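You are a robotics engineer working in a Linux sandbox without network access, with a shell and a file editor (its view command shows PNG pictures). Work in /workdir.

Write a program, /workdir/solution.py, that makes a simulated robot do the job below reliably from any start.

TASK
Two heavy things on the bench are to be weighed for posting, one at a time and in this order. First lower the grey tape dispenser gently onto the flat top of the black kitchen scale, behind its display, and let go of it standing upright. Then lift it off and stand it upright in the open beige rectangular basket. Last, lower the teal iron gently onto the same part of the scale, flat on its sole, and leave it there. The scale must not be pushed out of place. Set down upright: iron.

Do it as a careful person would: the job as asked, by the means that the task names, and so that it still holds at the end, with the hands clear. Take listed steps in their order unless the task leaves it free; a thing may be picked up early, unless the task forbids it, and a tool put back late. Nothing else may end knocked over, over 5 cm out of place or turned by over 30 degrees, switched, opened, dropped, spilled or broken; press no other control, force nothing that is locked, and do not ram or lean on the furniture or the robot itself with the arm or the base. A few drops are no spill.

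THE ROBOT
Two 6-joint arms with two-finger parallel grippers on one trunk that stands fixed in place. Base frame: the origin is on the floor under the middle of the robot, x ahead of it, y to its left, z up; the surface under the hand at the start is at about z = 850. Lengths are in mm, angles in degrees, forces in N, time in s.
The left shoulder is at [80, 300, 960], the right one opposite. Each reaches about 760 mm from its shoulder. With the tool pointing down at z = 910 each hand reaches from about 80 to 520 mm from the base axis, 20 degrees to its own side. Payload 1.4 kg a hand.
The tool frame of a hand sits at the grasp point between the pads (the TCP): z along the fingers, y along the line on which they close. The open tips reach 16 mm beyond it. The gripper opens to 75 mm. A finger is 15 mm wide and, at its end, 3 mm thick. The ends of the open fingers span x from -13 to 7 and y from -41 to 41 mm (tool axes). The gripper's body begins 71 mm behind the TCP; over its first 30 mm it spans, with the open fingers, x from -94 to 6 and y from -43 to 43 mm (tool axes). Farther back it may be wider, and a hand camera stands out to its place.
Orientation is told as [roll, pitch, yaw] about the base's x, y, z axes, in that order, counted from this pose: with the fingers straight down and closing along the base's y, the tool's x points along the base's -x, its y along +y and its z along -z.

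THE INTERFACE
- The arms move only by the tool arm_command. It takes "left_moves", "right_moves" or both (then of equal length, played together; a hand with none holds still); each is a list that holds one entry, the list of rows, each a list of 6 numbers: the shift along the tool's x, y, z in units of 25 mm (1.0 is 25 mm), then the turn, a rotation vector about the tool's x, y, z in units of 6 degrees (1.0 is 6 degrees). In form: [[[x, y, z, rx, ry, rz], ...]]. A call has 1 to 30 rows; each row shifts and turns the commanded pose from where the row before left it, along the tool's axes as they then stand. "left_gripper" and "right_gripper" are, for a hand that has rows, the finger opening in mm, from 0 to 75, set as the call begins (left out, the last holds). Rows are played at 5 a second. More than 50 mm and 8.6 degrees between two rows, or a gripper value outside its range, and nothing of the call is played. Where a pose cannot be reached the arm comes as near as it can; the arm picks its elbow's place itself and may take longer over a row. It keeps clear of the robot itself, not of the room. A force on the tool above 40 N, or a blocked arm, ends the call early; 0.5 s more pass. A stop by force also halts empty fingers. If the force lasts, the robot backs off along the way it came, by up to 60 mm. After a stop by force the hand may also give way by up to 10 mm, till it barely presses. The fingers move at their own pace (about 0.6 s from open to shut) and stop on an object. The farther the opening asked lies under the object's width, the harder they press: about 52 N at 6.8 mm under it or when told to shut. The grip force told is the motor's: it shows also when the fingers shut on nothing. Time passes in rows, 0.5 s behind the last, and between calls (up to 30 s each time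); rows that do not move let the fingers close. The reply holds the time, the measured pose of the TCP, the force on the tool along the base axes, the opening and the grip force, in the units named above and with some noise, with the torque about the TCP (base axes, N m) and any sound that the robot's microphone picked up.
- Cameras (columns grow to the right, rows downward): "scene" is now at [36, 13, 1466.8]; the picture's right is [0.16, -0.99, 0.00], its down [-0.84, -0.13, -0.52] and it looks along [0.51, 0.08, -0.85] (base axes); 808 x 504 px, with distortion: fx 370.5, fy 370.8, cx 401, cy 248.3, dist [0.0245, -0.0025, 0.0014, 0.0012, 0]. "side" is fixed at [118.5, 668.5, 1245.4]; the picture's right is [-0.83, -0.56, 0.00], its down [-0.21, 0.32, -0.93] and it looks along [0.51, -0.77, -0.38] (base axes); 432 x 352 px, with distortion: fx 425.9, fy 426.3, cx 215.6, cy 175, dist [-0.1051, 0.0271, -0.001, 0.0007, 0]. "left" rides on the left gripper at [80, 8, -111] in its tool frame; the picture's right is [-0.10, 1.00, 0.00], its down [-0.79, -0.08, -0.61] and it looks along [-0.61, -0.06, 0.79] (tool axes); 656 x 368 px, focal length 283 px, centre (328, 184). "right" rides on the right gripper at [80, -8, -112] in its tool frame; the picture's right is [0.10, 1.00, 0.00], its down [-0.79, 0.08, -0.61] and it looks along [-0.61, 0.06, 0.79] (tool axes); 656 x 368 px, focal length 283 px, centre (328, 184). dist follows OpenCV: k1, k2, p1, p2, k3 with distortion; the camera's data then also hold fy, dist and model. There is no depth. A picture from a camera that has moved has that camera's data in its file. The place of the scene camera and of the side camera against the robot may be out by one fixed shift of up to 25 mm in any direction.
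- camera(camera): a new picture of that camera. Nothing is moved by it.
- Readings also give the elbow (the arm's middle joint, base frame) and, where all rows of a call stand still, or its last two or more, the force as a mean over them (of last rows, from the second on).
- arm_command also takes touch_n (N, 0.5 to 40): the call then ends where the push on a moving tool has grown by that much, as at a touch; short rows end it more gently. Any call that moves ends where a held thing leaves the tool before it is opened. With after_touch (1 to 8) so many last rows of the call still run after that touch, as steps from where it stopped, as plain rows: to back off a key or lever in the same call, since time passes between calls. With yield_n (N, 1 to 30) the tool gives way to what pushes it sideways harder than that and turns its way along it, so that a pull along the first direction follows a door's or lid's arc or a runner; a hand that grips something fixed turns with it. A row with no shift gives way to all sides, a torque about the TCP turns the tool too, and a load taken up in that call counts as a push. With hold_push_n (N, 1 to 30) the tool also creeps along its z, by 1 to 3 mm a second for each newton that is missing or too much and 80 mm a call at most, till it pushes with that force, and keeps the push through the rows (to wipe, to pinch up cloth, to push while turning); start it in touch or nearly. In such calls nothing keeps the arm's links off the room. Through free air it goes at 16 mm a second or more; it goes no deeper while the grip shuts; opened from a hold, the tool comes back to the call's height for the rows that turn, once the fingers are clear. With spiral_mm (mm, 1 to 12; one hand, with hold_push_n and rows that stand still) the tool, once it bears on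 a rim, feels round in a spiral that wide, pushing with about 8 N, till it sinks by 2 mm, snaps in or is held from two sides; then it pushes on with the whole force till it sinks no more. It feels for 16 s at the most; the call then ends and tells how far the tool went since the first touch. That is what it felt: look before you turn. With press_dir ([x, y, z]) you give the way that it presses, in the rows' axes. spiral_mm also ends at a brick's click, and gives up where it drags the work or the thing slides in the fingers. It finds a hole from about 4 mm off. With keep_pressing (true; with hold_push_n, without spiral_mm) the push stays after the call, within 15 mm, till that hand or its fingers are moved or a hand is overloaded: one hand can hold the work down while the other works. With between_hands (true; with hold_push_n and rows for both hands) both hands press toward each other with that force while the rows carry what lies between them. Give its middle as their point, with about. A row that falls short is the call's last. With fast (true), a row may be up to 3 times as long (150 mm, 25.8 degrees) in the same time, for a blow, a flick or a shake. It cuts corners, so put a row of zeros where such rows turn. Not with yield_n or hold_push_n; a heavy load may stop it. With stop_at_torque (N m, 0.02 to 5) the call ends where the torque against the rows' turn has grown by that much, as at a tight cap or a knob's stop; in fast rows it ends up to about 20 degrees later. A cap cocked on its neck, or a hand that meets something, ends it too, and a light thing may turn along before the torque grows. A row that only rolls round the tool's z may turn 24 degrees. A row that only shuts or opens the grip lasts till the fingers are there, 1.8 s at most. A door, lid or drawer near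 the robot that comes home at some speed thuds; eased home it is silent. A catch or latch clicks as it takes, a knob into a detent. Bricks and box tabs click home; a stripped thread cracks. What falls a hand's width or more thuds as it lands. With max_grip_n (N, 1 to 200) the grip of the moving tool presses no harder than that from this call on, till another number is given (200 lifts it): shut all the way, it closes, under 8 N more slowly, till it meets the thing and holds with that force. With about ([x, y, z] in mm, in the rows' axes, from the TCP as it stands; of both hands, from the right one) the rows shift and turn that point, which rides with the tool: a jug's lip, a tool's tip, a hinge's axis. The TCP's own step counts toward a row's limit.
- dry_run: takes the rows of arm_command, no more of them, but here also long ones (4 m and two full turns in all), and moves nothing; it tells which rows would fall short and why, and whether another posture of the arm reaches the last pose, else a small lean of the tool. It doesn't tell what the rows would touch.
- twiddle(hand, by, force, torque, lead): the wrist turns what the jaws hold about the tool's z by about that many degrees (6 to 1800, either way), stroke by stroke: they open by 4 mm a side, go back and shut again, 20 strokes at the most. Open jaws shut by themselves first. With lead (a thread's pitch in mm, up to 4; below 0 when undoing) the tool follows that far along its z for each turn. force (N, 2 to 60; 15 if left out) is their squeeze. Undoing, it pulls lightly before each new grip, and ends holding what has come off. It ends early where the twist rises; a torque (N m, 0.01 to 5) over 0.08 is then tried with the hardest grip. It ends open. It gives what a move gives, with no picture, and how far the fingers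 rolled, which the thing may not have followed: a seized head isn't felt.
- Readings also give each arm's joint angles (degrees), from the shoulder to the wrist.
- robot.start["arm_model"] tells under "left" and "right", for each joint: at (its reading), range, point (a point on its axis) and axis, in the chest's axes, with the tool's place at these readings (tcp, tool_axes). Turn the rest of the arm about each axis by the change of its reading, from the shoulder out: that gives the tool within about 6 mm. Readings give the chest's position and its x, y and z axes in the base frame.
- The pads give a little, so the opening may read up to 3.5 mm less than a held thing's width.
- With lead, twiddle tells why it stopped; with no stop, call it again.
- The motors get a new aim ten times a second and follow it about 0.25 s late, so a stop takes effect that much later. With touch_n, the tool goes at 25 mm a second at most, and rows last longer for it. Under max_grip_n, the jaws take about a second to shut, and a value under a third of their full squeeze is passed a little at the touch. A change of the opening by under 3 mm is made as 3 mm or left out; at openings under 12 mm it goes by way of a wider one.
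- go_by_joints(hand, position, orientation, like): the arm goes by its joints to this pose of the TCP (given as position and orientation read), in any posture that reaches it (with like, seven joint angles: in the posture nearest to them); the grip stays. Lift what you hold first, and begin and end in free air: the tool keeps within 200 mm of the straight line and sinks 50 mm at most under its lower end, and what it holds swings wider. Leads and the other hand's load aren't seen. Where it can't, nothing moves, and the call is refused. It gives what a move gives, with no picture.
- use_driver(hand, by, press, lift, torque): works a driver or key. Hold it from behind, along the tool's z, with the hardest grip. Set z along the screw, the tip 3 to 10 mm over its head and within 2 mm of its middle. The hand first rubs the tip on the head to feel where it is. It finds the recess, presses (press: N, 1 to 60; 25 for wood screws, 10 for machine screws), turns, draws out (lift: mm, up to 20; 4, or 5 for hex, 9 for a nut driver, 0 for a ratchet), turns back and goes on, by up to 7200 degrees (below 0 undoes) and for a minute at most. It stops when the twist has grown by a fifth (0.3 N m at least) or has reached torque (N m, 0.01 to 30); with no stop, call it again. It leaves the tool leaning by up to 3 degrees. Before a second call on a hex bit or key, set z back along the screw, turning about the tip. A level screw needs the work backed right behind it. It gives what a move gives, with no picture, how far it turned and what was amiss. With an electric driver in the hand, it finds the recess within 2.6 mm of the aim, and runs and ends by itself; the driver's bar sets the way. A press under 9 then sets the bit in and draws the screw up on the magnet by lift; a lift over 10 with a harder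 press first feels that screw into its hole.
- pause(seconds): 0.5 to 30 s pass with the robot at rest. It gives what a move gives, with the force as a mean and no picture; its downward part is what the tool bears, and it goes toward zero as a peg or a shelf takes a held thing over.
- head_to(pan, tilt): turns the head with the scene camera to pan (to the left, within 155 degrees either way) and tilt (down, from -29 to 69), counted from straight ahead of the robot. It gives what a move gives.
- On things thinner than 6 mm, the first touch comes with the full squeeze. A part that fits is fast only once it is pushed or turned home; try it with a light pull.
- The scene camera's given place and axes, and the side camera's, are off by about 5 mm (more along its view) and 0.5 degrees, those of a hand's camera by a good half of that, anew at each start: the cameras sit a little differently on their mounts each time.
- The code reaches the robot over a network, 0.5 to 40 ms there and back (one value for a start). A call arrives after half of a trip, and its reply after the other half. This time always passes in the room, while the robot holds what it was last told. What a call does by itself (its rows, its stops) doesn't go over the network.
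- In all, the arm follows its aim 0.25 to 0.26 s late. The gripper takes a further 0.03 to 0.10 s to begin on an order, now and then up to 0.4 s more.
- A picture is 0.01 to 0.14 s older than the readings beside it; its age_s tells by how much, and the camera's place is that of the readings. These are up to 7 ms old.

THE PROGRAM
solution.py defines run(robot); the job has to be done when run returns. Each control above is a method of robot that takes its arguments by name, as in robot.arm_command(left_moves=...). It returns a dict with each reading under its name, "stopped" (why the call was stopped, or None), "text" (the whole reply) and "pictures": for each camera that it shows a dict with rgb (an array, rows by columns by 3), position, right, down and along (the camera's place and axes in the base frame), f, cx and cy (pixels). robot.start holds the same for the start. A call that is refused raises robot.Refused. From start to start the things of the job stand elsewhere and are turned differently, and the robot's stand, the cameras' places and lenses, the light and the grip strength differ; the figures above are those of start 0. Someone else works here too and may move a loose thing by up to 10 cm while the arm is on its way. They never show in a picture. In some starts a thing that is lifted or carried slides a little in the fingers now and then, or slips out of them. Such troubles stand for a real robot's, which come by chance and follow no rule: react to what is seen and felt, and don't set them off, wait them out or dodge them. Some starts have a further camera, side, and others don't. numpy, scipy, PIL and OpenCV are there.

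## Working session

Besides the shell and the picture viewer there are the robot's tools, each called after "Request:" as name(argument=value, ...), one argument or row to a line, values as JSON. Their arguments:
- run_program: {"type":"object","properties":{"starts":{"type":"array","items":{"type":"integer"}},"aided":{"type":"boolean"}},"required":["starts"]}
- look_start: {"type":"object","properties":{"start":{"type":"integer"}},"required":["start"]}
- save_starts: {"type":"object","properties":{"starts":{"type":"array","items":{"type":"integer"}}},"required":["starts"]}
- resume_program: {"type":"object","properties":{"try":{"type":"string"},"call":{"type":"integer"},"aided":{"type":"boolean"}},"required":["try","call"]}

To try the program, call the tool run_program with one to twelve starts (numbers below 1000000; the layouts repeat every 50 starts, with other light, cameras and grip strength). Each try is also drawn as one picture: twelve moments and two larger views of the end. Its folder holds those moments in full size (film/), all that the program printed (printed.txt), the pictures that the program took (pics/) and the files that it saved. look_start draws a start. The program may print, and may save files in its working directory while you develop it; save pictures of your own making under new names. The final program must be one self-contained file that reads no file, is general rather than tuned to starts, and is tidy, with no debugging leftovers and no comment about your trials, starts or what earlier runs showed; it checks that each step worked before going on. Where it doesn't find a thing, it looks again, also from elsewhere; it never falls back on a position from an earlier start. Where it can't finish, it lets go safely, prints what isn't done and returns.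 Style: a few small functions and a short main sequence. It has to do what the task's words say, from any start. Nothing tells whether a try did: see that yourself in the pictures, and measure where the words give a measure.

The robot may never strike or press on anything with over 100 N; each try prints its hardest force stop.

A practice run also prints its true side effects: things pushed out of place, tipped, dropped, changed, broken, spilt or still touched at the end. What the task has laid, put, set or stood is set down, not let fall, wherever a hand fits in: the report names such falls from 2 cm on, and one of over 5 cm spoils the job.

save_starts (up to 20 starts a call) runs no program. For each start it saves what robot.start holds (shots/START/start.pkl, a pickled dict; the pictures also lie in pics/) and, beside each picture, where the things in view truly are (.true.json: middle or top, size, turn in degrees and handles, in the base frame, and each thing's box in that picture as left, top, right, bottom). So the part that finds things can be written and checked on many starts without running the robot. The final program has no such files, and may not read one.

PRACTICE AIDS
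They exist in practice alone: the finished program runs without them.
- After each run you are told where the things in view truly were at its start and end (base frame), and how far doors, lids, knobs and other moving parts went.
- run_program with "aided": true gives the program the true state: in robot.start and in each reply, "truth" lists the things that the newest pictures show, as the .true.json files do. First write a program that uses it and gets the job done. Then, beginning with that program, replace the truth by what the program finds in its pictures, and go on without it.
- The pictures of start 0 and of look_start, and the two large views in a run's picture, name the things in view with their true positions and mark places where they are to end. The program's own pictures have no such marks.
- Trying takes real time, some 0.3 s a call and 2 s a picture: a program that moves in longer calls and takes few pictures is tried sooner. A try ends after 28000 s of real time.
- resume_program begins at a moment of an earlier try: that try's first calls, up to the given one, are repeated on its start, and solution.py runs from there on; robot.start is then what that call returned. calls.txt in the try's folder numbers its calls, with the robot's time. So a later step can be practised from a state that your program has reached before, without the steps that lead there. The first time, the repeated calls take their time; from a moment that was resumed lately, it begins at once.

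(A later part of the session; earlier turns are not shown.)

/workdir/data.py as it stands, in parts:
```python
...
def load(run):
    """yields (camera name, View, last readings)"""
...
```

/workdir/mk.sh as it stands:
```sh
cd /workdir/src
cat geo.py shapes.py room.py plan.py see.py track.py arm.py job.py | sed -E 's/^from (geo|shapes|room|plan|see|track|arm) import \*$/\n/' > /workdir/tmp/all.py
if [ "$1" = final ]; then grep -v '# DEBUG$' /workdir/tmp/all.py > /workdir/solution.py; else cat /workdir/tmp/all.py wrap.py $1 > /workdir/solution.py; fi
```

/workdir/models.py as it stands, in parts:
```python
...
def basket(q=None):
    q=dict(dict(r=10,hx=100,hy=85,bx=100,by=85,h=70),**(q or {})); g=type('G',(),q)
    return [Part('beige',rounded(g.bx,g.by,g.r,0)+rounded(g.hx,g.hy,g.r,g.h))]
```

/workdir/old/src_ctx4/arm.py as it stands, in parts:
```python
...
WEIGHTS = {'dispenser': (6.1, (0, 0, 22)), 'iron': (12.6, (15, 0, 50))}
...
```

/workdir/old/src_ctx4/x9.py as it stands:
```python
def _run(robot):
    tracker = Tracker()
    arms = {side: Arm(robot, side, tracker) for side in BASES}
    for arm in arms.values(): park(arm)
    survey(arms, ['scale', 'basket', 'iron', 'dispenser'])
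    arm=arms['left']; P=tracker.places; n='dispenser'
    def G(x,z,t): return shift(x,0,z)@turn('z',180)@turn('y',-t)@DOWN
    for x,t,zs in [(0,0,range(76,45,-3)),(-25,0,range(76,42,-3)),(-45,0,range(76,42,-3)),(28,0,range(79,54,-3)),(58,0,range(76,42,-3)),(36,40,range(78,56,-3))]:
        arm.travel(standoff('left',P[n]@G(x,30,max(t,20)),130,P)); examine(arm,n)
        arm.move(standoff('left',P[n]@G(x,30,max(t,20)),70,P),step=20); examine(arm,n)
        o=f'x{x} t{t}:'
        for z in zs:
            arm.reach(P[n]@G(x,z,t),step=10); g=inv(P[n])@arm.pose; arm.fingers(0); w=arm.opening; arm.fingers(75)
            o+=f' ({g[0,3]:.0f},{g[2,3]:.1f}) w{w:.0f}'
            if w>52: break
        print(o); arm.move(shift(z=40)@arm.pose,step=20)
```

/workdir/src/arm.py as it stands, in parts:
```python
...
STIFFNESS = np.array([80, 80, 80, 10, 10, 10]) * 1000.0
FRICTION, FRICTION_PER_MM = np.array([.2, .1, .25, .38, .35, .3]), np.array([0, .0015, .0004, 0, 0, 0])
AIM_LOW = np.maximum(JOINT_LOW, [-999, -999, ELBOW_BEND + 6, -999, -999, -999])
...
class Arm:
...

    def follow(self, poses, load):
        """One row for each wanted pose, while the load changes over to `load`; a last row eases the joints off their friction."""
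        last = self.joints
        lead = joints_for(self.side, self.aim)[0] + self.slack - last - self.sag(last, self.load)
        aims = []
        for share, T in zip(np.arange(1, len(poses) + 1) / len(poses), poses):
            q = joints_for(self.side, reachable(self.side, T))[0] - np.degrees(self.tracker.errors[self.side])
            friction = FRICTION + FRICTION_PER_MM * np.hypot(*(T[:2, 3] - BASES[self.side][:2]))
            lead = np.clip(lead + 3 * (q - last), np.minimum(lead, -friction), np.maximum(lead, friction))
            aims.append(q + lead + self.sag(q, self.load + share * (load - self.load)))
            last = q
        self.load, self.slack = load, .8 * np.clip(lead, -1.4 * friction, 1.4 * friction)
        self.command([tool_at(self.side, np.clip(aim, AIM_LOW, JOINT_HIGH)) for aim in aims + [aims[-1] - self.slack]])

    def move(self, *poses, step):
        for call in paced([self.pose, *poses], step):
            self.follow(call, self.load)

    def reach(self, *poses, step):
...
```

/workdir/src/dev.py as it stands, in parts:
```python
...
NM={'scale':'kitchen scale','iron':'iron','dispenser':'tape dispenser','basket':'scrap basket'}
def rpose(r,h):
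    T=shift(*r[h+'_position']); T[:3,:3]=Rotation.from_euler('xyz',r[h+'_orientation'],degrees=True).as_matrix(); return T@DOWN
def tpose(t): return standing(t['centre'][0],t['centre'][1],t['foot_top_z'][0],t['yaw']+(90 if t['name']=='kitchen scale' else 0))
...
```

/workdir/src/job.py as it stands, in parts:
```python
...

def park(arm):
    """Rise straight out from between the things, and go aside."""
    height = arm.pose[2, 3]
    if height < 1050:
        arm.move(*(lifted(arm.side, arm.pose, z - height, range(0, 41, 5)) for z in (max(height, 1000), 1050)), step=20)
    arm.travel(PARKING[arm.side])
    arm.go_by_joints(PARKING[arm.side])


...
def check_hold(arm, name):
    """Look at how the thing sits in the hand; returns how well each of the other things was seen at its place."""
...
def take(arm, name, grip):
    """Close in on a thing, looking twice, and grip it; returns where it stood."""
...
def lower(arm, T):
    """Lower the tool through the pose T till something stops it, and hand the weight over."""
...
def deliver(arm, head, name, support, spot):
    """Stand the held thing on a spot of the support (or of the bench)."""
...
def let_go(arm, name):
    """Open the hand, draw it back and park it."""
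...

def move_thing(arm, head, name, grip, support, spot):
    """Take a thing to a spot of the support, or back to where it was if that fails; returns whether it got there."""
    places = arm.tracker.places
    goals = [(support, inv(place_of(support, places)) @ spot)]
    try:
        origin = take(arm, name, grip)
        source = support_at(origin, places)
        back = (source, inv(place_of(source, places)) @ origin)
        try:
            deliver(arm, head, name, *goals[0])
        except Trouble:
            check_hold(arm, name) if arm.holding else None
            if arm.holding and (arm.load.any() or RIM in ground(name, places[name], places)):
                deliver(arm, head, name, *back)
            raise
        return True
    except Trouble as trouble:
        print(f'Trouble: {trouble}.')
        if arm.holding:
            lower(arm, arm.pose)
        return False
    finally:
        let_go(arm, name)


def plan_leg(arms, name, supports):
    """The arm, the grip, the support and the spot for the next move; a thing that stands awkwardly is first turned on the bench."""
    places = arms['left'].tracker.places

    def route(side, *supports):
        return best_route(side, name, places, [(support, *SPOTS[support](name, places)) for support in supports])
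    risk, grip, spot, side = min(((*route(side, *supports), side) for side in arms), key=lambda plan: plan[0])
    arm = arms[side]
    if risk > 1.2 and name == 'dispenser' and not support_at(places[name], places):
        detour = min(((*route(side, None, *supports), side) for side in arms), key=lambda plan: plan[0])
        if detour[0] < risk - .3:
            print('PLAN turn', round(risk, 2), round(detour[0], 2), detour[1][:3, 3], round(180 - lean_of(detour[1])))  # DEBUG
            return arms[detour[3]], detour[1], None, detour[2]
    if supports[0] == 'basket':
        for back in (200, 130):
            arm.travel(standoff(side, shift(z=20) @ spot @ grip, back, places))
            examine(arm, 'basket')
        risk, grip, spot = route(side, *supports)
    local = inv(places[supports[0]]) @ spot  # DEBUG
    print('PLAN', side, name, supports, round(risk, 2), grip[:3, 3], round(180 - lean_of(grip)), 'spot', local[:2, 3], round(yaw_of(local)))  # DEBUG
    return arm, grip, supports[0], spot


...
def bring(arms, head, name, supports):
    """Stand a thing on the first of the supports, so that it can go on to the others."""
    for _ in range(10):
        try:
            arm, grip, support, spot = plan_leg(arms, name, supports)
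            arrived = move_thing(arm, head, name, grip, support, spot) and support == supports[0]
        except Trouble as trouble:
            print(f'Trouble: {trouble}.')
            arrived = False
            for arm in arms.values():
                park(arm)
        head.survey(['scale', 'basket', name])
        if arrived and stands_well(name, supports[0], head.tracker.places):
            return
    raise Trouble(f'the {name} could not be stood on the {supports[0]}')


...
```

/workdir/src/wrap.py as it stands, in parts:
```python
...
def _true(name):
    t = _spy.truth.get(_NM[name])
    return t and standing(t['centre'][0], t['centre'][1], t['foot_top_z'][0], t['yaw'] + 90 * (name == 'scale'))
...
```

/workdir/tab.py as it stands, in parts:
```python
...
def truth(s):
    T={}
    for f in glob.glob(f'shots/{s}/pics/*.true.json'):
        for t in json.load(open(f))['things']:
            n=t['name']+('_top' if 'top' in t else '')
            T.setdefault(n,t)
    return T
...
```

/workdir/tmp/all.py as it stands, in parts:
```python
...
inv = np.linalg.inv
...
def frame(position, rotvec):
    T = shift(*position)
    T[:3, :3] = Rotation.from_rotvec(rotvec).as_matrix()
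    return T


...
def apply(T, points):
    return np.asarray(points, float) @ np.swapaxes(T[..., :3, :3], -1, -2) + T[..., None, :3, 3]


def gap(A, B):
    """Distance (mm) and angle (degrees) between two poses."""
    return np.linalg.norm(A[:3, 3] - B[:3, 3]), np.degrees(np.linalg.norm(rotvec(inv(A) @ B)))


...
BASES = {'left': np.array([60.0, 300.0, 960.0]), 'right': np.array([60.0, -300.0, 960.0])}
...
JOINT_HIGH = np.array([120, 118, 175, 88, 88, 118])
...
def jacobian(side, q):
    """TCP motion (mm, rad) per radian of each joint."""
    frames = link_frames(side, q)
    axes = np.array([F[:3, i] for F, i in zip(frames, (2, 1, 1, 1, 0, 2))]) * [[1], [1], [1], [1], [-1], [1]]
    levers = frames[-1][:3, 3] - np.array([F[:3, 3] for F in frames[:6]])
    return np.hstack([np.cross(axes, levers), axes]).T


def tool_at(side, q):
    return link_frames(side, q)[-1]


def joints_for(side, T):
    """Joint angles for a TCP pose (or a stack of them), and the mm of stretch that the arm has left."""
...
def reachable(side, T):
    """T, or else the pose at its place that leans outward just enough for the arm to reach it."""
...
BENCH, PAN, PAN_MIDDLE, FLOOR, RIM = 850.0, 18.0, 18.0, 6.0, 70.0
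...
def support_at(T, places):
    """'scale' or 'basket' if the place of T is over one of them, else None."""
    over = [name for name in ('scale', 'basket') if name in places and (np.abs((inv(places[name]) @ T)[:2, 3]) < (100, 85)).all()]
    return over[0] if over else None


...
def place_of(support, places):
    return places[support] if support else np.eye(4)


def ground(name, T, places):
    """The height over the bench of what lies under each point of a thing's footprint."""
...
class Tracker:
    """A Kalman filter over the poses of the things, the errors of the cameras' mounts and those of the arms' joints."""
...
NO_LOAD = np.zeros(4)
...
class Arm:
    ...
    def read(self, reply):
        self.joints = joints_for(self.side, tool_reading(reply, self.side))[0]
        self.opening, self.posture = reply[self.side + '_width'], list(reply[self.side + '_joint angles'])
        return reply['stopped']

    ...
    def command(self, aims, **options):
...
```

```bash
cd /workdir && cat src/x9.py; sed -n 76,84p runs/025_start12/calls.txt | cut -c1-200; python - <<'E'
import sys; sys.path.insert(0,'src')
from dev import *
log=pickle.load(open('runs/025_start12/log.pkl','rb'))
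for k in (76,79,82,94,107,320):
    print(k,[(t['name'][:8],t['centre'],t['yaw'],t['tilt']) for t in log[k].get('truth',[]) if 'centre' in t and t['name'] in NM.values()])
h='left'; aim=rpose(log[0],h)
for k,r in enumerate(log[1:81],1):
    c=r['call']
    if c[0]=='go_by_joints' and c[1]['hand']==h: aim=rpose({h+'_position':c[1]['position'],h+'_orientation':c[1]['orientation']},h)
    for row in c[1].get(h+'_moves',[[]])[0]:
        aim=aim@frame(np.array(row[:3])*25,np.radians(np.array(row[3:])*6))
        if k==80: print(aim[:3,3].round(),joints_for(h,aim))
E
```

```text
def _run(robot):
    tracker = Tracker()
    S = robot.start
    import types
    r = robot.pause(seconds=.5)
    h='left'
    class A(Arm):
        def __init__(s): s.robot, s.side, s.tracker = robot, h, tracker; s.read(r); s.load=NO_LOAD
    arm=A()
    meas=lambda: tool_at(h,arm.joints)
    arm.aim=np.array(AIM); base=arm.aim.copy()
    def attempt(label, aims):
        m0=meas(); l0=gap(arm.aim,m0)
        try:
            arm.command(aims); print(label,'ok lag',np.round(l0,1),np.round(gap(arm.aim,meas()),1),'moved',round(gap(m0,meas())[0],1),'dq',np.round(joints_for(h,arm.aim)[0]-arm.joints,2).tolist())
        except Trouble as t:
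            print(label,'STOP',str(t)[:45],'lag',np.round(l0,1)); o=arm.aim
            arm.command([blend(o,aims[-1],k/4) for k in (1,2,3,4)])
    up=lambda z: shift(z=z)@base
    def lift(n,d,rest=0):
        q=joints_for(h,arm.aim)[0]; attempt(f'n{n}+{rest} d{d}',[tool_at(h,q-np.array([0,1,1,2,0,0])*d*(j+1)/n) for j in range(n)]+[tool_at(h,q-np.array([0,1,1,2,0,0])*d)]*rest)
    for k in range(4): lift(3,.25)
    attempt('still12',[arm.aim]*12)
    for n,d,rest in ((4,.1,0),(5,.1,0),(3,.3,3),(3,.3,8),(7,1,0),(7,.5,0),(7,.25,0),(6,.1,0),(7,.1,0),(12,.1,0),(12,.5,0)): lift(n,d,rest)
AIM=[[-0.361772918105812, 0.2198134575982762, 0.9059814565342369, 697.1280527808528], [0.08511952636482659, 0.9755345779474321, -0.20269916985610206, 162.77763226244352], [-0.9283722432066961, 0.0037856422990424085, -0.37163240837654415, 1042.845778557558], [0.0, 0.0, 0.0, 1.0]]
76 198.8 s camera
77 201.1 s arm_command
78 203.7 s arm_command
79 203.7 s camera
80 210.3 s arm_command
81 211.1 s go_by_joints
82 211.1 s camera
83 213.9 s arm_command
84 214.7 s go_by_joints
76 [('tape dis', [475.0, -155.0, 904.0], 120.0, 0), ('iron', [613.0, -395.0, 926.0], 92.0, 0), ('kitchen ', [460.0, -150.0, 859.0], -90.0, 0), ('scrap ba', [712.0, -31.0, 885.0], -62.0, 0)]
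79 [('tape dis', [473.0, -154.0, 926.0], 120.0, 1), ('iron', [613.0, -395.0, 926.0], 92.0, 0), ('kitchen ', [460.0, -150.0, 859.0], -90.0, 0), ('scrap ba', [712.0, -31.0, 885.0], -62.0, 0)]
82 [('tape dis', [693.0, -21.0, 907.0], 142.0, 4), ('iron', [613.0, -395.0, 926.0], 92.0, 0), ('scrap ba', [709.0, -27.0, 885.0], -62.0, 0), ('kitchen ', [460.0, -150.0, 859.0], -90.0, 0)]
94 [('tape dis', [688.0, -19.0, 892.0], 142.0, 0), ('iron', [613.0, -395.0, 926.0], 92.0, 0)]
107 [('tape dis', [688.0, -19.0, 892.0], 142.0, 0), ('iron', [613.0, -395.0, 926.0], 92.0, 0), ('scrap ba', [706.0, -22.0, 885.0], -62.0, 0), ('kitchen ', [460.0, -150.0, 859.0], -90.0, 0)]
320 [('tape dis', [660.0, -8.0, 892.0], 147.0, 0), ('iron', [486.0, -149.0, 944.0], 97.0, 0)]
[ 474. -144. 1042.] (array([-43. ,  27.2,  89.2, -12.8, -16.6,   7.3]), np.float64(107.70593673062223))
[ 473. -143. 1043.] (array([-43.1,  27. ,  89.3, -12.8, -16.4,   7.5]), np.float64(108.02311551919405))
[ 472. -143. 1045.] (array([-43.2,  26.6,  89.6, -12.8, -16.3,   7.8]), np.float64(108.80054892101106))
[ 482. -138. 1033.] (array([-42.2,  28.2,  88.9, -12.5, -16.5,   7.9]), np.float64(107.06840635467273))
[ 491. -134. 1025.] (array([-41.2,  29.6,  87.9, -12.1, -16.9,   8. ]), np.float64(104.19552909087827))
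[ 504. -128. 1026.] (array([-39.9,  30.6,  86.3, -11.5, -17.2,   8. ]), np.float64(99.95489841804732))
[ 520. -119. 1026.] (array([-38.3,  32. ,  84.1, -10.7, -17.4,   8.1]), np.float64(94.12140067015747))
[ 540. -108. 1027.] (array([-36.4,  33.8,  81.1,  -9.5, -17.4,   8.1]), np.float64(86.53408110512953))
[ 558.  -98. 1036.] (array([-34.7,  35.2,  76.9,  -6.7, -17.4,   8.1]), np.float64(76.30113828142925))
[ 569.  -91. 1060.] (array([-33.6,  35.5,  70.8,  -1. , -17.3,   8.1]), np.float64(62.60198471147913))
[ 590.  -79. 1069.] (array([-31.8,  38. ,  64.7,   2.5, -16.9,   7.8]), np.float64(50.145801259674045))
[ 616.  -65. 1070.] (array([-29.7,  41.8,  58.1,   5.2, -16.3,   7.4]), np.float64(38.17607378715411))
[ 640.  -52. 1071.] (array([-27.8,  46.2,  50.3,   8.5, -16. ,   7.2]), np.float64(26.02271103007473))
[ 662.  -40. 1072.] (array([-26.2,  51.4,  40.9,  12.6, -15.6,   7. ]), np.float64(14.418830857118053))
[ 681.  -29. 1075.] (array([-24.7,  55.8,  33.3,  14.4, -15.3,   6.5]), np.float64(7.447461286843975))
[ 692.  -23. 1076.] (array([-23.8,  55.5,  36.7,   7.9, -15.8,   5.8]), np.float64(10.30021317493322))
[ 691.  -17. 1102.] (array([-23.2,  51.5,  42.6,   1.1, -16.3,   5.1]), np.float64(16.21570100188677))
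[ 694.  -13. 1104.] (array([-22.8,  50.5,  45.9,  -3.5, -16.5,   4.6]), np.float64(20.204586907583348))
[ 696.  -11. 1104.] (array([-22.5,  50.1,  47.8,  -6.3, -16.5,   4.2]), np.float64(22.63177809139927))
[ 697.  -10. 1105.] (array([-22.4,  49.9,  48.8,  -7.7, -16.6,   4. ]), np.float64(23.886431327745584))
[ 697.   -9. 1105.] (array([-22.3,  49.8,  49.1,  -8.3, -16.6,   4. ]), np.float64(24.353217596083823))
[ 697.   -9. 1105.] (array([-22.3,  49.8,  49.2,  -8.3, -16.6,   4. ]), np.float64(24.42045987821956))
[ 697.   -9. 1105.] (array([-22.3,  49.8,  49.2,  -8.3, -16.6,   4. ]), np.float64(24.42045987821956))
[ 699.  -11. 1096.] (array([-22.5,  50.7,  48.7,  -8. , -16.3,   4.2]), np.float64(23.842553750143566))
```

```bash
cd /workdir && for r in 021 022 023 024; do echo == $r; cat runs/${r}_*/out.txt | cut -c1-170 | head -40; done
```

```text
== 021
up ok lag [66.7 13. ] [64.3 12.7] moved 21.8
still4 ok lag [64.3 12.7] [64.5 12.7] moved 0.2
still5 ok lag [64.5 12.7] [64.5 12.7] moved 0.1
still6 ok lag [64.5 12.7] [64.4 12.7] moved 0.1
still7 ok lag [64.4 12.7] [64.3 12.7] moved 0.1
still12 ok lag [64.3 12.7] [64.4 12.7] moved 0.2
v0.5 ok lag [64.4 12.7] [66.1 12.6] moved 6.7
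v1 ok lag [66.1 12.6] [65.6 12.6] moved 15.3
v-1 ok lag [65.6 12.6] [77.6 14. ] moved 17.2
v2 ok lag [77.6 14. ] [67.  12.6] moved 27.5
v-2 ok lag [67.  12.6] [78.  14.5] moved 28.0
   !! 199.8 None [('right hand out of reach, approached as far as the arm can', "row 14 (row 14: the arm can't take that pose from this posture; short by 4.0 mm and 0.0 d
v3 STOP the arm fell short lag [78.  14.5]
   !! 201.9 None [('right hand out of reach, approached as far as the arm can', 'row 1 (row 1: joint 3 at its end (1 is at the shoulder); short by 16.0 mm and 0.0 degrees
to STOP the arm fell short lag [19.   3.8]
   !! 202.7 None [('right hand out of reach, approached as far as the arm can', 'row 1 (row 1: joint 3 at its end (1 is at the shoulder); short by 9.0 mm and 1.0 degrees)
Traceback (most recent call last):
  File "solution.py", line 1212, in attempt
    arm.command(aims); print(label,'ok lag',np.round(l0,1),np.round(gap(arm.aim,meas()),1),'moved',round(gap(m0,meas())[0],1))
    ~~~~~~~~~~~^^^^^^
  File "solution.py", line 842, in command
    self.read(self.robot.arm_command(**{self.side + '_moves': [rows[first:first + 30]]}, **options))
    ~~~~~~~~~^^^^^^^^^^^^^^^^^^^^^^^^^^^^^^^^^^^^^^^^^^^^^^^^^^^^^^^^^^^^^^^^^^^^^^^^^^^^^^^^^^^^^^^
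  File "solution.py", line 817, in read
    raise Trouble(reply['stopped'] or 'the arm fell short')
<run_path>.Trouble: the arm fell short

During handling of the above exception, another exception occurred:

Traceback (most recent call last):
  File "solution.py", line 1195, in run
    try: _run(_spy)
         ~~~~^^^^^^
  File "solution.py", line 1222, in _run
    o=arm.aim; attempt('to',[blend(o,up(z),k/3) for k in (1,2,3)]); attempt(f'z{z}',[arm.aim]*12)
               ~~~~~~~^^^^^^^^^^^^^^^^^^^^^^^^^^^^^^^^^^^^^^^^^^^^
  File "solution.py", line 1215, in attempt
    arm.command([blend(o,aims[-1],k/4) for k in (1,2,3,4)])
    ~~~~~~~~~~~^^^^^^^^^^^^^^^^^^^^^^^^^^^^^^^^^^^^^^^^^^^^
  File "solution.py", line 842, in command
== 022
up ok lag [90.1 16.9] [89.3 16.7] moved 8.6
still4 ok lag [89.3 16.7] [89.  16.6] moved 0.3
still5 ok lag [89.  16.6] [88.7 16.6] moved 0.2
still6 ok lag [88.7 16.6] [89.  16.6] moved 0.3
still7 ok lag [89.  16.6] [88.7 16.5] moved 0.3
still12 ok lag [88.7 16.5] [88.2 16.5] moved 0.5
v-0.3 ok lag [88.2 16.5] [87.7 16.7] moved 2.4
v0.3 ok lag [87.7 16.7] [88.  16.6] moved 2.2
v-0.6 ok lag [88.  16.6] [86.6 16.5] moved 4.6
v0.6 ok lag [86.6 16.5] [87.8 16.5] moved 4.3
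v-1 ok lag [87.8 16.5] [86.9 16.6] moved 9.6
v1 ok lag [86.9 16.6] [88.2 16.6] moved 9.9
v-2 ok lag [88.2 16.6] [85.7 16.5] moved 23.8
v2 ok lag [85.7 16.5] [85.3 16.1] moved 23.9
to ok lag [85.3 16.1] [83.2 16.4] moved 15.6
z-10 ok lag [83.2 16.4] [83.5 16.5] moved 0.3
to ok lag [83.5 16.5] [84.5 16.4] moved 11.1
z-20 ok lag [84.5 16.4] [84.6 16.4] moved 0.2
to ok lag [84.6 16.4] [84.7 16.5] moved 7.0
z-27 ok lag [84.7 16.5] [85.  16.5] moved 0.4
to ok lag [85.  16.5] [85.7 16.6] moved 7.4
z-34 ok lag [85.7 16.6] [86.1 16.6] moved 0.3
to ok lag [86.1 16.6] [86.  16.5] moved 6.8
z-41 ok lag [86.  16.5] [86.1 16.4] moved 0.2
to ok lag [86.1 16.4] [80.1 15.4] moved 3.7
z-48 ok lag [80.1 15.4] [80.2 15.4] moved 0.5
END 225.5
== 023
still12 ok lag [79.5 12.3] [79.4 12.3] moved 0.2 dq [0.19, -4.02, -1.33, -6.94, -0.4, 0.29]
up3rows ok lag [79.4 12.3] [83.6 12.3] moved 0.2 dq [0.17, -3.92, -2.47, -5.89, -0.39, 0.29]
up3rows ok lag [83.6 12.3] [82.2 12.1] moved 5.8 dq [0.13, -3.83, -2.49, -5.76, -0.36, 0.27]
up3rows ok lag [82.2 12.1] [80.4 12.1] moved 6.3 dq [0.12, -3.72, -2.27, -6.09, -0.25, 0.26]
up3rows ok lag [80.4 12.1] [76.9 11.7] moved 8.0 dq [0.2, -3.4, -2.31, -5.97, -0.42, 0.31]
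up3rows ok lag [76.9 11.7] [76.6 11.8] moved 4.8 dq [0.17, -3.3, -2.35, -6.13, -0.39, 0.29]
still12 ok lag [76.6 11.8] [76.2 11.7] moved 0.4 dq [0.17, -3.24, -2.43, -6.01, -0.39, 0.29]
up4rows ok lag [76.2 11.7] [74.  11.6] moved 5.3 dq [0.15, -3.0, -2.39, -6.19, -0.37, 0.28]
up5rows ok lag [74.  11.6] [71.  11.4] moved 6.1 dq [0.11, -2.86, -2.09, -6.44, -0.34, 0.26]
up6rows ok lag [71.  11.4] [66.9 11. ] moved 7.4 dq [0.31, -2.65, -1.8, -6.53, -0.42, 0.31]
up7rows ok lag [66.9 11. ] [68.1 11.2] moved 3.0 dq [0.08, -2.5, -2.18, -6.51, -0.31, 0.24]
up8rows ok lag [68.1 11.2] [64.7 10.8] moved 6.5 dq [0.09, -2.17, -2.23, -6.38, -0.32, 0.25]
up12rows ok lag [64.7 10.8] [64.3 10.7] moved 3.4 dq [0.14, -1.97, -2.57, -6.14, -0.36, 0.27]
up7rows 10 ok lag [64.3 10.7] [60.9 10.4] moved 13.3 dq [0.12, -1.75, -2.45, -6.19, -0.34, 0.26]
up7rows 20 ok lag [60.9 10.4] [60.1 10.3] moved 20.5 dq [0.12, -1.22, -3.51, -5.55, -0.34, 0.27]
up12rows -10 ok lag [60.1 10.3] [77.6 12.3] moved 28.1 dq [0.13, -3.51, -2.08, -6.69, -0.35, 0.26]
END 234.4
== 024
n3+0 d0.25 ok lag [79.5 12.3] [83.2 12.7] moved 3.0 dq [0.24, -4.06, -1.75, -6.88, -0.46, 0.27]
   !! 207.4 stopped in row 3 (left hand): the arm was blocked; the commanded pose is now the measured one []
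n3+0 d0.25 STOP stopped in row 3 (left hand): the arm was blo lag [83.2 12.7]
   !! 210.4 stopped in row 3 (left hand): the arm was blocked; the commanded pose is now the measured one []
n3+0 d0.25 STOP stopped in row 3 (left hand): the arm was blo lag [42.9  5.1]
   !! 212.2 stopped in row 4 (left hand): the arm was blocked; the commanded pose is now the measured one []
Traceback (most recent call last):
  File "solution.py", line 1212, in attempt
    arm.command(aims); print(label,'ok lag',np.round(l0,1),np.round(gap(arm.aim,meas()),1),'moved',round(gap(m0,meas())[0],1),'dq',np.round(joints_for(h,arm.aim)[0]-arm.j
    ~~~~~~~~~~~^^^^^^
  File "solution.py", line 842, in command
    self.read(self.robot.arm_command(**{self.side + '_moves': [rows[first:first + 30]]}, **options))
    ~~~~~~~~~^^^^^^^^^^^^^^^^^^^^^^^^^^^^^^^^^^^^^^^^^^^^^^^^^^^^^^^^^^^^^^^^^^^^^^^^^^^^^^^^^^^^^^^
  File "solution.py", line 817, in read
    raise Trouble(reply['stopped'] or 'the arm fell short')
<run_path>.Trouble: stopped in row 3 (left hand): the arm was blocked; the commanded pose is now the measured one

During handling of the above exception, another exception occurred:

Traceback (most recent call last):
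  File "solution.py", line 1195, in run
    try: _run(_spy)
         ~~~~^^^^^^
  File "solution.py", line 1219, in _run
    for k in range(4): lift(3,.25)
                       ~~~~^^^^^^^
  File "solution.py", line 1218, in lift
    q=joints_for(h,arm.aim)[0]; attempt(f'n{n}+{rest} d{d}',[tool_at(h,q-np.array([0,1,1,2,0,0])*d*(j+1)/n) for j in range(n)]+[tool_at(h,q-np.array([0,1,1,2,0,0])*d)]*re
                                ~~~~~~~^^^^^^^^^^^^^^^^^^^^^^^^^^^^^^^^^^^^^^^^^^^^^^^^^^^^^^^^^^^^^^^^^^^^^^^^^^^^^^^^^^^^^^^^^^^^^^^^^^^^^^^^^^^^^^^^^^^^^^^^^^^^^^^^^^^
  File "solution.py", line 1215, in attempt
    arm.command([blend(o,aims[-1],k/4) for k in (1,2,3,4)])
    ~~~~~~~~~~~^^^^^^^^^^^^^^^^^^^^^^^^^^^^^^^^^^^^^^^^^^^^
  File "solution.py", line 842, in command
    self.read(self.robot.arm_command(**{self.side + '_moves': [rows[first:first + 30]]}, **options))
    ~~~~~~~~~^^^^^^^^^^^^^^^^^^^^^^^^^^^^^^^^^^^^^^^^^^^^^^^^^^^^^^^^^^^^^^^^^^^^^^^^^^^^^^^^^^^^^^^
  File "solution.py", line 817, in read
    raise Trouble(reply['stopped'] or 'the arm fell short')
<run_path>.Trouble: stopped in row 4 (left hand): the arm was blocked; the commanded pose is now the measured one
END 212.2
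```

```bash
cd /workdir && cat > lag4.py <<'E'
import sys; sys.path.insert(0,'src')
from dev import *
from arm import STIFFNESS
np.set_printoptions(precision=2,suppress=True,linewidth=220,floatmode='fixed',sign=' ')
for run in sorted(glob.glob('runs/02[05-9]*')):
  log=pickle.load(open(run+'/log.pkl','rb'))
  for h in BASES:
    aim=rpose(log[0],h); errs=[]
    for k,r in enumerate(log[1:],1):
        c=r['call']
        if c[0]=='go_by_joints' and c[1]['hand']==h: aim=rpose({h+'_position':c[1]['position'],h+'_orientation':c[1]['orientation']},h)
        if h+'_moves' in c[1]:
            for row in c[1][h+'_moves'][0]: aim=aim@frame(np.array(row[:3])*25,np.radians(np.array(row[3:])*6))
            m=rpose(r,h); q=joints_for(h,m)[0]; J=jacobian(h,q)
            w=np.r_[r[h+'_ft_force'],np.array(r[h+'_moment'])*1000]; d=-np.degrees(J.T@w/STIFFNESS)
            if r['stopped']:
                P=tool_at(h,q+d)
                if 'blocked' in r['stopped']:
                    JJ=jacobian(h,q+d); C=JJ@np.diag(1/STIFFNESS)@JJ.T
                    print(run[5:],k,h[0],'w',r[h+'_width'],'lag at stop',(joints_for(h,aim)[0]-q-d)[1:5],np.round(gap(aim,P),1),'vec',(aim-P)[:3,3].round(),'sag',(C[:3,2]*(6.1 if h=='left' else 12.6)).round())
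                aim=P
            elif not errs or errs[-1] is not None: errs.append(joints_for(h,aim)[0]-q-d)
    print('   ',run[5:],h,'err of force-derived lag',np.median(np.abs(errs),0))
E
python lag4.py
```

```text
020_start0 78 l w 57.8 lag at stop [ -4.45  -2.91 -10.77   1.19] [ 113.30   18.10] vec [ 26.00  -1.00 110.00] sag [22.00 -4.00 64.00]
    020_start0 left err of force-derived lag [ 0.32  0.78  0.65  5.59  1.00  0.73]
020_start0 145 r w 27.9 lag at stop [ -5.99  -4.08 -17.16   4.43] [ 149.20   27.10] vec [  24.00   24.00  145.00] sag [ 32.00  25.00  99.00]
020_start0 148 r w 27.6 lag at stop [ -4.38  -4.49 -11.83   5.96] [ 118.90   21.20] vec [  14.00   24.00  116.00] sag [  34.00   23.00  101.00]
    020_start0 right err of force-derived lag [ 0.44  0.55  0.60  4.08  0.91  0.90]
020_start3 89 l w 57.8 lag at stop [ -4.55  -1.06 -10.14  -0.34] [ 94.60  15.80] vec [26.00 -5.00 91.00] sag [23.00 -5.00 59.00]
020_start3 132 l w 57.8 lag at stop [ -4.79  -2.29 -12.49  -0.23] [ 114.40   19.60] vec [ 37.00  -7.00 108.00] sag [24.00 -5.00 53.00]
020_start3 172 l w 57.8 lag at stop [ -4.27  -2.48 -12.03  -0.31] [ 110.50   18.80] vec [ 35.00  -7.00 105.00] sag [24.00 -5.00 56.00]
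020_start3 213 l w 57.8 lag at stop [ -4.25  -2.76 -10.34   0.51] [ 105.40   17.40] vec [ 32.00  -3.00 100.00] sag [24.00 -5.00 56.00]
    020_start3 left err of force-derived lag [ 0.29  0.71  0.59  4.17  0.84  0.49]
    020_start3 right err of force-derived lag [ 0.23  0.70  0.70  4.47  0.26  0.18]
    020_start58 left err of force-derived lag [ 0.18  0.26  0.30  2.41  0.88  0.33]
    020_start58 right err of force-derived lag [ 0.30  0.83  0.51  4.82  0.86  0.69]
    025_start11 left err of force-derived lag [ 0.17  0.30  0.39  2.48  0.46  0.25]
    025_start11 right err of force-derived lag [ 0.14  0.37  0.68  3.08  0.44  0.43]
025_start12 80 l w 18.7 lag at stop [ -4.12  -2.04 -13.96  -0.16] [ 121.20   20.20] vec [ 19.00  -4.00 120.00] sag [17.00 -9.00 75.00]
025_start12 83 l w 18.7 lag at stop [-2.95 -1.60 -8.55 -0.92] [ 80.60  13.00] vec [ 17.00 -11.00  78.00] sag [ 21.00 -11.00  70.00]
025_start12 108 l w 18.9 lag at stop [-3.71 -2.55 -9.85 -0.85] [ 103.00   16.20] vec [ 24.00 -15.00  99.00] sag [ 24.00 -12.00  68.00]
025_start12 112 l w 18.7 lag at stop [-3.31 -1.87 -6.12  0.15] [ 78.10  11.40] vec [14.00 -6.00 77.00] sag [ 20.00 -10.00  74.00]
025_start12 138 l w 18.7 lag at stop [-3.56 -1.86 -9.82 -1.78] [ 96.00  15.30] vec [ 17.00 -19.00  93.00] sag [ 22.00 -11.00  70.00]
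025_start12 173 l w 18.7 lag at stop [-3.55 -2.48 -8.04 -1.06] [ 93.50  14.20] vec [ 18.00 -15.00  90.00] sag [ 23.00 -11.00  70.00]
025_start12 177 l w 18.7 lag at stop [-3.23 -2.63 -7.38 -0.82] [ 87.80  13.20] vec [ 18.00 -13.00  85.00] sag [ 22.00 -11.00  69.00]
025_start12 204 l w 18.7 lag at stop [ -3.82  -1.90 -10.11   0.49] [ 99.10  15.90] vec [27.00 -6.00 95.00] sag [ 23.00 -12.00  67.00]
025_start12 210 l w 18.7 lag at stop [-2.66 -1.88 -8.31 -0.52] [ 78.80  12.80] vec [ 20.00 -10.00  76.00] sag [ 22.00 -11.00  69.00]
025_start12 236 l w 18.7 lag at stop [-3.30 -1.93 -9.80  0.24] [ 91.80  15.00] vec [25.00 -9.00 88.00] sag [ 23.00 -12.00  67.00]
    025_start12 left err of force-derived lag [ 0.17  0.31  0.50  2.63  0.55  0.23]
    025_start12 right err of force-derived lag [ 0.19  0.30  0.55  2.66  0.33  0.48]
    025_start3 left err of force-derived lag [ 0.29  0.36  0.82  3.88  0.43  0.51]
    025_start3 right err of force-derived lag [ 0.12  0.23  0.77  3.64  0.37  0.54]
    025_start7 left err of force-derived lag [ 0.32  0.30  0.77  3.54  0.50  0.50]
    025_start7 right err of force-derived lag [ 0.25  0.38  0.69  4.42  0.56  0.57]
```

```bash
cd /workdir && python - <<'E'
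import sys; sys.path.insert(0,'src')
from dev import *
log=pickle.load(open('runs/025_start12/log.pkl','rb'))
h='left'; aim=rpose(log[0],h); A=[]
for k,r in enumerate(log[1:81],1):
    c=r['call']
    if k==80: A0=aim
    if c[0]=='go_by_joints' and c[1]['hand']==h: aim=rpose({h+'_position':c[1]['position'],h+'_orientation':c[1]['orientation']},h)
    for row in c[1].get(h+'_moves',[[]])[0]:
        aim=aim@frame(np.array(row[:3])*25,np.radians(np.array(row[3:])*6))
        if k==80: A.append(aim)
open('src/x9.py','w').write('''
def _run(robot):
    tracker = Tracker()
    h='left'
    r=robot.pause(seconds=.5)
    class A(Arm):
        def __init__(s): s.robot, s.side, s.tracker = robot, h, tracker; s.read(r); s.load=NO_LOAD; s.grip=np.eye(4)
    arm=A(); arm.aim=np.array(A0); AS=np.array(AIMS)
    Q=lambda T: joints_for(h,T)[0]
    def attempt(label, aims):
        q0=arm.joints
        try:
            arm.command(aims); m=tool_at(h,arm.joints); J=jacobian(h,arm.joints); C=J@np.diag(1/STIFFNESS)@J.T; D=_true('dispenser'); t=_spy.truth['tape dispenser']
            print(label,'lag',np.round(gap(arm.aim,m),1),(arm.aim-m)[:3,3].round(),'sag',(C[:3,2]*6.1).round(),'dq',np.round(Q(arm.aim)-arm.joints,2)[1:4].tolist(),'moved',np.round(arm.joints-q0,2)[1:4].tolist(),'D',D[:3,3],t['tilt'])
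        except Trouble as t:
            print(label,'STOP',str(t)[:45]); raise
    rel=Q(AS[-1])-Q(AS[-2])
    attempt('carry',list(AS[:-1])+[tool_at(h,Q(AS[-2])+2*rel)])
    for f in (1.75,1.5,1.25,1,.75,.5,.25,0,-.25,-.5,-.75,-1):
        attempt(f'f{f}',[tool_at(h,Q(AS[-2])+f*rel)]*2)
A0=%r
AIMS=%r
'''%(A0.tolist(),[a.tolist() for a in A]))
E
sh mk.sh x9.py
```

```text
(no output)
```

Request:
resume_program(
  try="025_start12",
  call=79,
  aided=true,
)

```text
start 12: the program ran to its end; ended at 213 s after 5 calls; force stops 0; side effects: tape is still touched; picture: runs/026_start12/film.png
truly, at the start (base frame, mm): tape dispenser middle [446.0, 57.0, 886.0], turned -32.0 degrees; kitchen scale pan top [478.0, -150.0, 868.0], turned -90.0 degrees; scrap basket top [712.0, -31.0, 856.0], turned -62.0 degrees; iron middle [613.0, -395.0, 926.0], turned 92.0 degrees; felt square middle [442.0, 288.0, 851.0], its own corners [[350.0, 398.0, 851.0], [331.0, 202.0, 851.0], [528.0, 182.0, 852.0], [548.0, 378.0, 851.0]], 100% lying open; kitchen scale tare button middle [374.0, -205.0, 869.0], slid to -0.0 (shut 0.0, open 2.0); kitchen scale middle [460.0, -150.0, 859.0], turned -90.0 degrees; tailors chalk drawer middle [536.0, -103.0, 688.0], slid to 0.0 (shut 0.0, open 382.0); linen square middle [715.0, 286.0, 851.0], its own corners [[606.0, 383.0, 852.0], [615.0, 188.0, 851.0], [812.0, 196.0, 853.0], [803.0, 390.0, 853.0]], 100% lying open; drum carder crank middle [546.0, 570.0, 996.0], turned to 0.0 degrees (shut 0.0, open 360.0); drum carder drum middle [650.0, 570.0, 960.0], turned to 0.0 degrees (shut 0.0, open 360.0); scrap basket middle [712.0, -31.0, 885.0], turned -62.0 degrees; big beads drawer middle [536.0, -103.0, 510.0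], slid to 0.0 (shut 0.0, open 382.0)
truly, at the end (base frame, mm): tape dispenser middle [689.0, -17.0, 896.0], turned 143.0 degrees; kitchen scale pan top [478.0, -150.0, 868.0], turned -90.0 degrees; iron middle [613.0, -395.0, 926.0], turned 92.0 degrees; scrap basket middle [706.0, -24.0, 885.0], turned -62.0 degrees; kitchen scale middle [460.0, -150.0, 859.0], turned -90.0 degrees; tailors chalk drawer middle [536.0, -103.0, 688.0], slid to 0.0 (shut 0.0, open 382.0); linen square middle [715.0, 286.0, 851.0], its own corners [[606.0, 383.0, 852.0], [615.0, 188.0, 851.0], [812.0, 196.0, 853.0], [803.0, 390.0, 853.0]], 100% lying open; kitchen scale tare button middle [374.0, -205.0, 869.0], slid to -0.0 (shut 0.0, open 2.0); felt square middle [442.0, 288.0, 851.0], its own corners [[350.0, 398.0, 851.0], [331.0, 202.0, 851.0], [528.0, 182.0, 852.0], [548.0, 378.0, 851.0]], 100% lying open; foil board middle [170.0, -800.0, 852.0], turned -180.0 degrees; iron heat dial middle [612.0, -380.0, 929.0], turned to 0.0 degrees (shut 0.0, open 270.0); embossing mill crank middle [50.0, -883.0, 1001.0], turned to 0.0 degrees (shut 0.0, open 1080.0); big beads drawer middle [536.0, -103.0, 510.0], slid to 0.0 (shut 0.0, open 382.0)
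truly, parts that move: kitchen scale tare button slides from 0 (shut) to 2 (open) mm: -0 at the start, -0 to -0 on the way, -0 at the end; tailors chalk drawer slides from 0 (shut) to 382 (open) mm: 0 at the start, 0 to 0 on the way, 0 at the end; drum carder crank turns from 0 (shut) to 360 (open) degrees: 0 at the start, 0 to 0 on the way, 0 at the end; drum carder drum turns from 0 (shut) to 360 (open) degrees: 0 at the start, 0 to 0 on the way, 0 at the end; big beads drawer slides from 0 (shut) to 382 (open) mm: 0 at the start, 0 to 0 on the way, 0 at the end; drum carder licker turns from 0 (shut) to 360 (open) degrees: -0 at the start, -0 to -0 on the way, -0 at the end; embossing mill crank turns from 0 (shut) to 1080 (open) degrees: 0 at the start, 0 to 0 on the way, 0 at the end; iron heat dial turns from 0 (shut) to 270 (open) degrees: 0 at the start, 0 to 0 on the way, 0 at the end
```

```bash
cd /workdir && cat runs/026*/out.txt | cut -c1-200 | head -20
```

```text
carry lag [88.4 14. ] [ 9. -6. 88.] sag [14. -7. 80.] dq [-2.8, -2.35, -8.8] moved [23.39, -41.33, 7.19] D [715. -30. 927.] 9
f1.75 lag [90.7 14.2] [ 9. -5. 90.] sag [14. -7. 80.] dq [-3.06, -2.24, -8.85] moved [0.03, -0.0, -0.02] D [715. -30. 927.] 9
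   !! 212.5 stopped in row 2 (left hand): the arm was blocked; the commanded pose is now the measured one []
f1.5 STOP stopped in row 2 (left hand): the arm was blo
Traceback (most recent call last):
  File "solution.py", line 1272, in run
    try: _run(_spy)
         ~~~~^^^^^^
  File "solution.py", line 1294, in _run
    attempt(f'f{f}',[tool_at(h,Q(AS[-2])+f*rel)]*2)
    ~~~~~~~^^^^^^^^^^^^^^^^^^^^^^^^^^^^^^^^^^^^^^^^
  File "solution.py", line 1287, in attempt
    arm.command(aims); m=tool_at(h,arm.joints); J=jacobian(h,arm.joints); C=J@np.diag(1/STIFFNESS)@J.T; D=_true('dispenser'); t=_spy.truth['tape dispenser']
    ~~~~~~~~~~~^^^^^^
  File "solution.py", line 903, in command
    raise Trouble(stopped)
<run_path>.Trouble: stopped in row 2 (left hand): the arm was blocked; the commanded pose is now the measured one
END 213.3
```

```bash
cd /workdir && cat > fr2.py <<'E'
import sys; sys.path.insert(0,'src')
from dev import *
from arm import STIFFNESS
np.set_printoptions(precision=2,suppress=True,linewidth=220,floatmode='fixed',sign=' ')
D=[]
for run in sorted(glob.glob('runs/02[05-9]*')+glob.glob('runs/03*')):
  log=pickle.load(open(run+'/log.pkl','rb'))
  if len(log)<40: continue
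  for h in BASES:
    aim=rpose(log[0],h); truth={t['name']:t for t in log[0].get('truth',[]) if 'centre' in t}; q0=joints_for(h,aim)[0]; relief='020' not in run
    for k,r in enumerate(log[1:],1):
        c=r['call']; truth.update({t['name']:t for t in r.get('truth',[]) if 'centre' in t})
        if c[0]=='go_by_joints' and c[1]['hand']==h: aim=rpose({h+'_position':c[1]['position'],h+'_orientation':c[1]['orientation']},h)
        if h+'_moves' in c[1]:
            A=[aim]
            for row in c[1][h+'_moves'][0]: aim=aim@frame(np.array(row[:3])*25,np.radians(np.array(row[3:])*6)); A.append(aim)
            m=rpose(r,h); q=joints_for(h,m)[0]; J=jacobian(h,q)
            if r['stopped']: aim=m
            elif len(A)>8 and truth:
                Q=joints_for(h,np.array(A))[0]; Q=Q[:-1] if relief else Q
                name='iron' if h=='right' else 'dispenser'; W,com=WEIGHTS[name]; t=truth[NM[name]]; w=r[h+'_width']
                air=10<w<70 and t['foot_top_z'][0]>880 and not 915<t['foot_top_z'][0]<923
                if w>70 or air:
                    arm=apply(tpose(t),[com])[0]-m[:3,3]
                    sag=-np.degrees(J.T@np.r_[0,0,-W,np.cross(arm,(0,0,-W))]/STIFFNESS)*air
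                    for j in range(6):
                        d=np.diff(Q[-8:,j])
                        if abs(d.sum())>1.5 and (d*np.sign(d.sum())>-.01).all():
                            D.append((run[5:],h,j,air*W,np.hypot(*(m[:2,3]-BASES[h][:2])),np.sign(d.sum()),Q[-1,j]-q[j]-sag[j],sag[j]))
pickle.dump(D,open('tmp/fr.pkl','wb'))
for j in range(6):
  for lo,hi in ((0,350),(350,500),(500,620),(620,800)):
    o=f'j{j} r{lo}-{hi}'
    for W in (0,6.1,12.6):
        for s in (-1,1):
            v=[d[6] for d in D if d[2]==j and d[3]==W and lo<=d[4]<hi and d[5]==s]
            o+=f' | {np.median(v):5.2f}±{np.std(v):4.2f}({len(v):2d})' if v else ' |               '
    if j in(1,2,3,4): print(o)
for run in sorted({d[0] for d in D}):
    print(run,[f'{np.median([d[6]*d[5]/(np.array([.2,.1,.25,.38,.35,.3])[j]+np.array([0,.0015,.0004,0,0,0])[j]*d[4]) for d in D if d[0]==run and d[2]==j and d[1]==h] or [0]):.2f}' for h in BASES for j in (1,2,3)])
E
python fr2.py
```

```text
j1 r0-350 | -0.55±1.73(62) |  0.43±0.25(16) | -0.98±0.23( 3) |                |                |               
j1 r350-500 | -0.57±2.69(27) |  0.58±0.21(54) | -0.87±0.12( 4) |                |                |  1.03±0.14( 2)
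j1 r500-620 | -0.89±1.66(23) |  0.68±2.39(67) | -1.16±0.07( 2) |  3.04±2.02(19) |                |  0.98±0.27( 3)
j1 r620-800 |                |  0.96±0.23( 9) | -1.24±1.72( 8) |  0.94±0.11( 5) |                |               
j2 r0-350 | -0.50±1.70(22) |  0.25±3.10(42) | -0.42±0.34( 3) |                | -0.54±0.02( 2) |               
j2 r350-500 | -0.43±0.46(25) |  0.40±2.27(49) | -0.48±0.44( 8) |                | -0.63±0.23( 4) |               
j2 r500-620 | -0.60±5.46(68) |  0.48±1.97(22) | -0.96±2.65(26) | -3.38±0.00( 1) | -0.28±0.33( 6) |               
j2 r620-800 | -0.52±0.60( 9) |                | -0.62±1.96( 6) |  0.42±0.18( 9) |                |               
j3 r0-350 | -0.25±0.18( 9) |  0.39±1.44(30) |                |  0.52±0.60( 3) |                |  1.13±0.39( 2)
j3 r350-500 | -0.44±0.23(46) |  0.35±3.15(24) |                |  0.30±0.33( 8) |                |  0.69±0.27( 4)
j3 r500-620 | -0.56±1.37(55) |  0.65±5.40(40) |                |  0.99±5.12(22) |                |  0.52±0.53( 6)
j3 r620-800 |                |  0.43±0.41( 9) | -0.58±0.25( 9) |  0.20±3.48( 6) |                |               
j4 r0-350 | -0.34±2.75(33) |  0.30±2.40(21) |                |                |                |               
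j4 r350-500 | -0.55±0.27(20) |  0.44±1.00(36) | -0.10±0.00( 1) |  1.00±0.00( 1) | -0.60±0.00( 1) |               
j4 r500-620 | -0.46±0.34(20) |  0.29±1.62(36) | -2.54±1.56( 3) |  0.32±1.89(11) |                |               
j4 r620-800 |                |  0.12±0.02( 3) | -0.55±0.32( 5) |  0.28±0.02( 2) |                |               
020_start0 ['0.78', '1.11', '1.64', '0.70', '0.36', '1.29']
020_start3 ['0.87', '1.34', '1.56', '0.90', '1.76', '0.00']
020_start58 ['0.79', '0.97', '1.12', '0.66', '0.83', '0.89']
025_start11 ['0.94', '0.98', '1.04', '0.87', '1.51', '1.79']
025_start12 ['0.93', '1.16', '1.18', '0.82', '0.95', '2.01']
025_start3 ['0.94', '0.80', '0.74', '0.98', '1.23', '0.89']
025_start7 ['0.95', '0.76', '0.87', '1.52', '1.36', '1.22']
```

```bash
cd /workdir && python - <<'E'
p='src/arm.py'; s=open(p).read()
old=s[s.index("    def follow(self, poses, load):"):s.index("    def move(self, *poses, step):")]
new='''    def follow(self, poses, load):
        """One row for each wanted pose, while the load changes over to `load`.

        A last row leaves part of the load to the joints' friction, since an arm that ends far behind its aim counts as blocked."""
        last = self.joints
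        lead = joints_for(self.side, self.aim)[0] + self.slack - last - self.sag(last, self.load)
        aims = []
        for share, T in zip(np.arange(1, len(poses) + 1) / len(poses), poses):
            q = joints_for(self.side, reachable(self.side, T))[0] - np.degrees(self.tracker.errors[self.side])
            friction = FRICTION + FRICTION_PER_MM * np.hypot(*(T[:2, 3] - BASES[self.side][:2]))
            lead = np.clip(lead + 3 * (q - last), np.minimum(lead, -friction), np.maximum(lead, friction))
            sag = self.sag(q, self.load + share * (load - self.load))
            aims.append(q + lead + sag)
            last = q
        self.load, self.slack = load, .9 * np.clip(lead, -1.5 * friction, 1.5 * friction) + .65 * friction * np.clip(sag / 2, -1, 1)
        self.command([tool_at(self.side, np.clip(aim, AIM_LOW, JOINT_HIGH)) for aim in aims + [aims[-1] - self.slack]])

'''
s=s.replace(old,new).replace("np.array([.2, .1, .25, .38, .35, .3]), np.array([0, .0015, .0004, 0, 0, 0])","np.array([.2, .1, .27, .42, .35, .3]), np.array([0, .0015, .0004, 0, 0, 0])")
open(p,'w').write(s)

p='src/job.py'; s=open(p).read()
old=s[s.index("def move_thing("):s.index("def plan_leg(")]
new='''def put_back(arm, head, name, support, spot):
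    """After a mishap, return the held thing to its old spot, unless it already rests where it can stay."""
    check_hold(arm, name)
    if arm.load.any() or RIM in ground(name, arm.tracker.places[name], arm.tracker.places):
        deliver(arm, head, name, support, spot)


def move_thing(arm, head, name, grip, support, spot):
    """Take a thing to a spot of the support, or back if that fails; returns whether the hand set it down."""
    places = arm.tracker.places
    spot = inv(place_of(support, places)) @ spot
    try:
        origin = take(arm, name, grip)
        source = support_at(origin, places)
        origin = inv(place_of(source, places)) @ origin
        try:
            deliver(arm, head, name, support, spot)
        except Trouble as trouble:
            print(f'Trouble: {trouble}.')
            put_back(arm, head, name, source, origin)
    except Trouble as trouble:
        print(f'Trouble: {trouble}.')
    return let_go(arm, name)


'''
s=s.replace(old,new)
open(p,'w').write(s)
E
grep -n "def let_go" -A16 src/job.py
```

```text
132:def let_go(arm, name):
133-    """Open the hand, draw it back and park it."""
134-    tracker = arm.tracker
135-    arm.relax()
136-    if arm.grip is not None:
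137-        left = arm.pose @ inv(arm.grip)
138-        left = resting(name, left, tracker.places)
139-        tracker.put(name, left, rest_doubt(left))
140-    note('relaxed', tracker, arm, goal=arm.pose)  # DEBUG
141-    arm.grip = None
142-    arm.fingers(75)
143-    T = arm.pose
144-    arm.move(shift(z=6) @ T @ shift(z=-20), shift(z=15) @ standoff(arm.side, T, 60, tracker.places), standoff(arm.side, T, 130, tracker.places), step=15)
145-    park(arm)
146-
147-
148-def put_back(arm, head, name, support, spot):
```

```bash
cd /workdir && python - <<'E'
p='src/job.py'; s=open(p).read()
old=s[s.index("def put_back("):s.index("def plan_leg(")]
new='''def put_back(arm, head, name, support, spot):
    """After a mishap, return the held thing to its old spot, or set it down where it is if that is inside the basket."""
    check_hold(arm, name)
    T = arm.tracker.places[name]
    if support_at(T, arm.tracker.places) == 'basket' and T[2, 3] < BENCH + RIM - 20:
        lower(arm, arm.pose)
    else:
        deliver(arm, head, name, support, spot)


def move_thing(arm, head, name, grip, support, spot):
    """Take a thing to a spot of the support, or back if that fails; returns whether it was the hand that set it down."""
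    places = arm.tracker.places
    spot = inv(place_of(support, places)) @ spot
    try:
        origin = take(arm, name, grip)
        source = support_at(origin, places)
        origin = inv(place_of(source, places)) @ origin
        try:
            deliver(arm, head, name, support, spot)
        except Trouble as trouble:
            report(trouble)
            put_back(arm, head, name, source, origin)
    except Trouble as trouble:
        report(trouble)
        if arm.holding:
            lower(arm, arm.pose)
    finally:
        set_down = arm.holding
        let_go(arm, name)
    return set_down


'''
s=s.replace(old,new)
s=s.replace('''            arm, grip, support, spot = plan_leg(arms, name, supports)
            arrived = move_thing(arm, head, name, grip, support, spot) and support == supports[0]
        except Trouble as trouble:
            print(f'Trouble: {trouble}.')
            arrived = False
''','''            arm, grip, support, spot = plan_leg(arms, name, supports)
            set_down = move_thing(arm, head, name, grip, support, spot)
        except Trouble as trouble:
            report(trouble)
            set_down = False
''').replace("if arrived and stands_well","if set_down and stands_well")
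s=s.replace('''def park(arm):''','''def report(trouble):
    print(f'Trouble: {trouble}.')


def park(arm):''')
open(p,'w').write(s)
E
sh mk.sh && python -c "import solution" && echo ok
```

```text
ok
```

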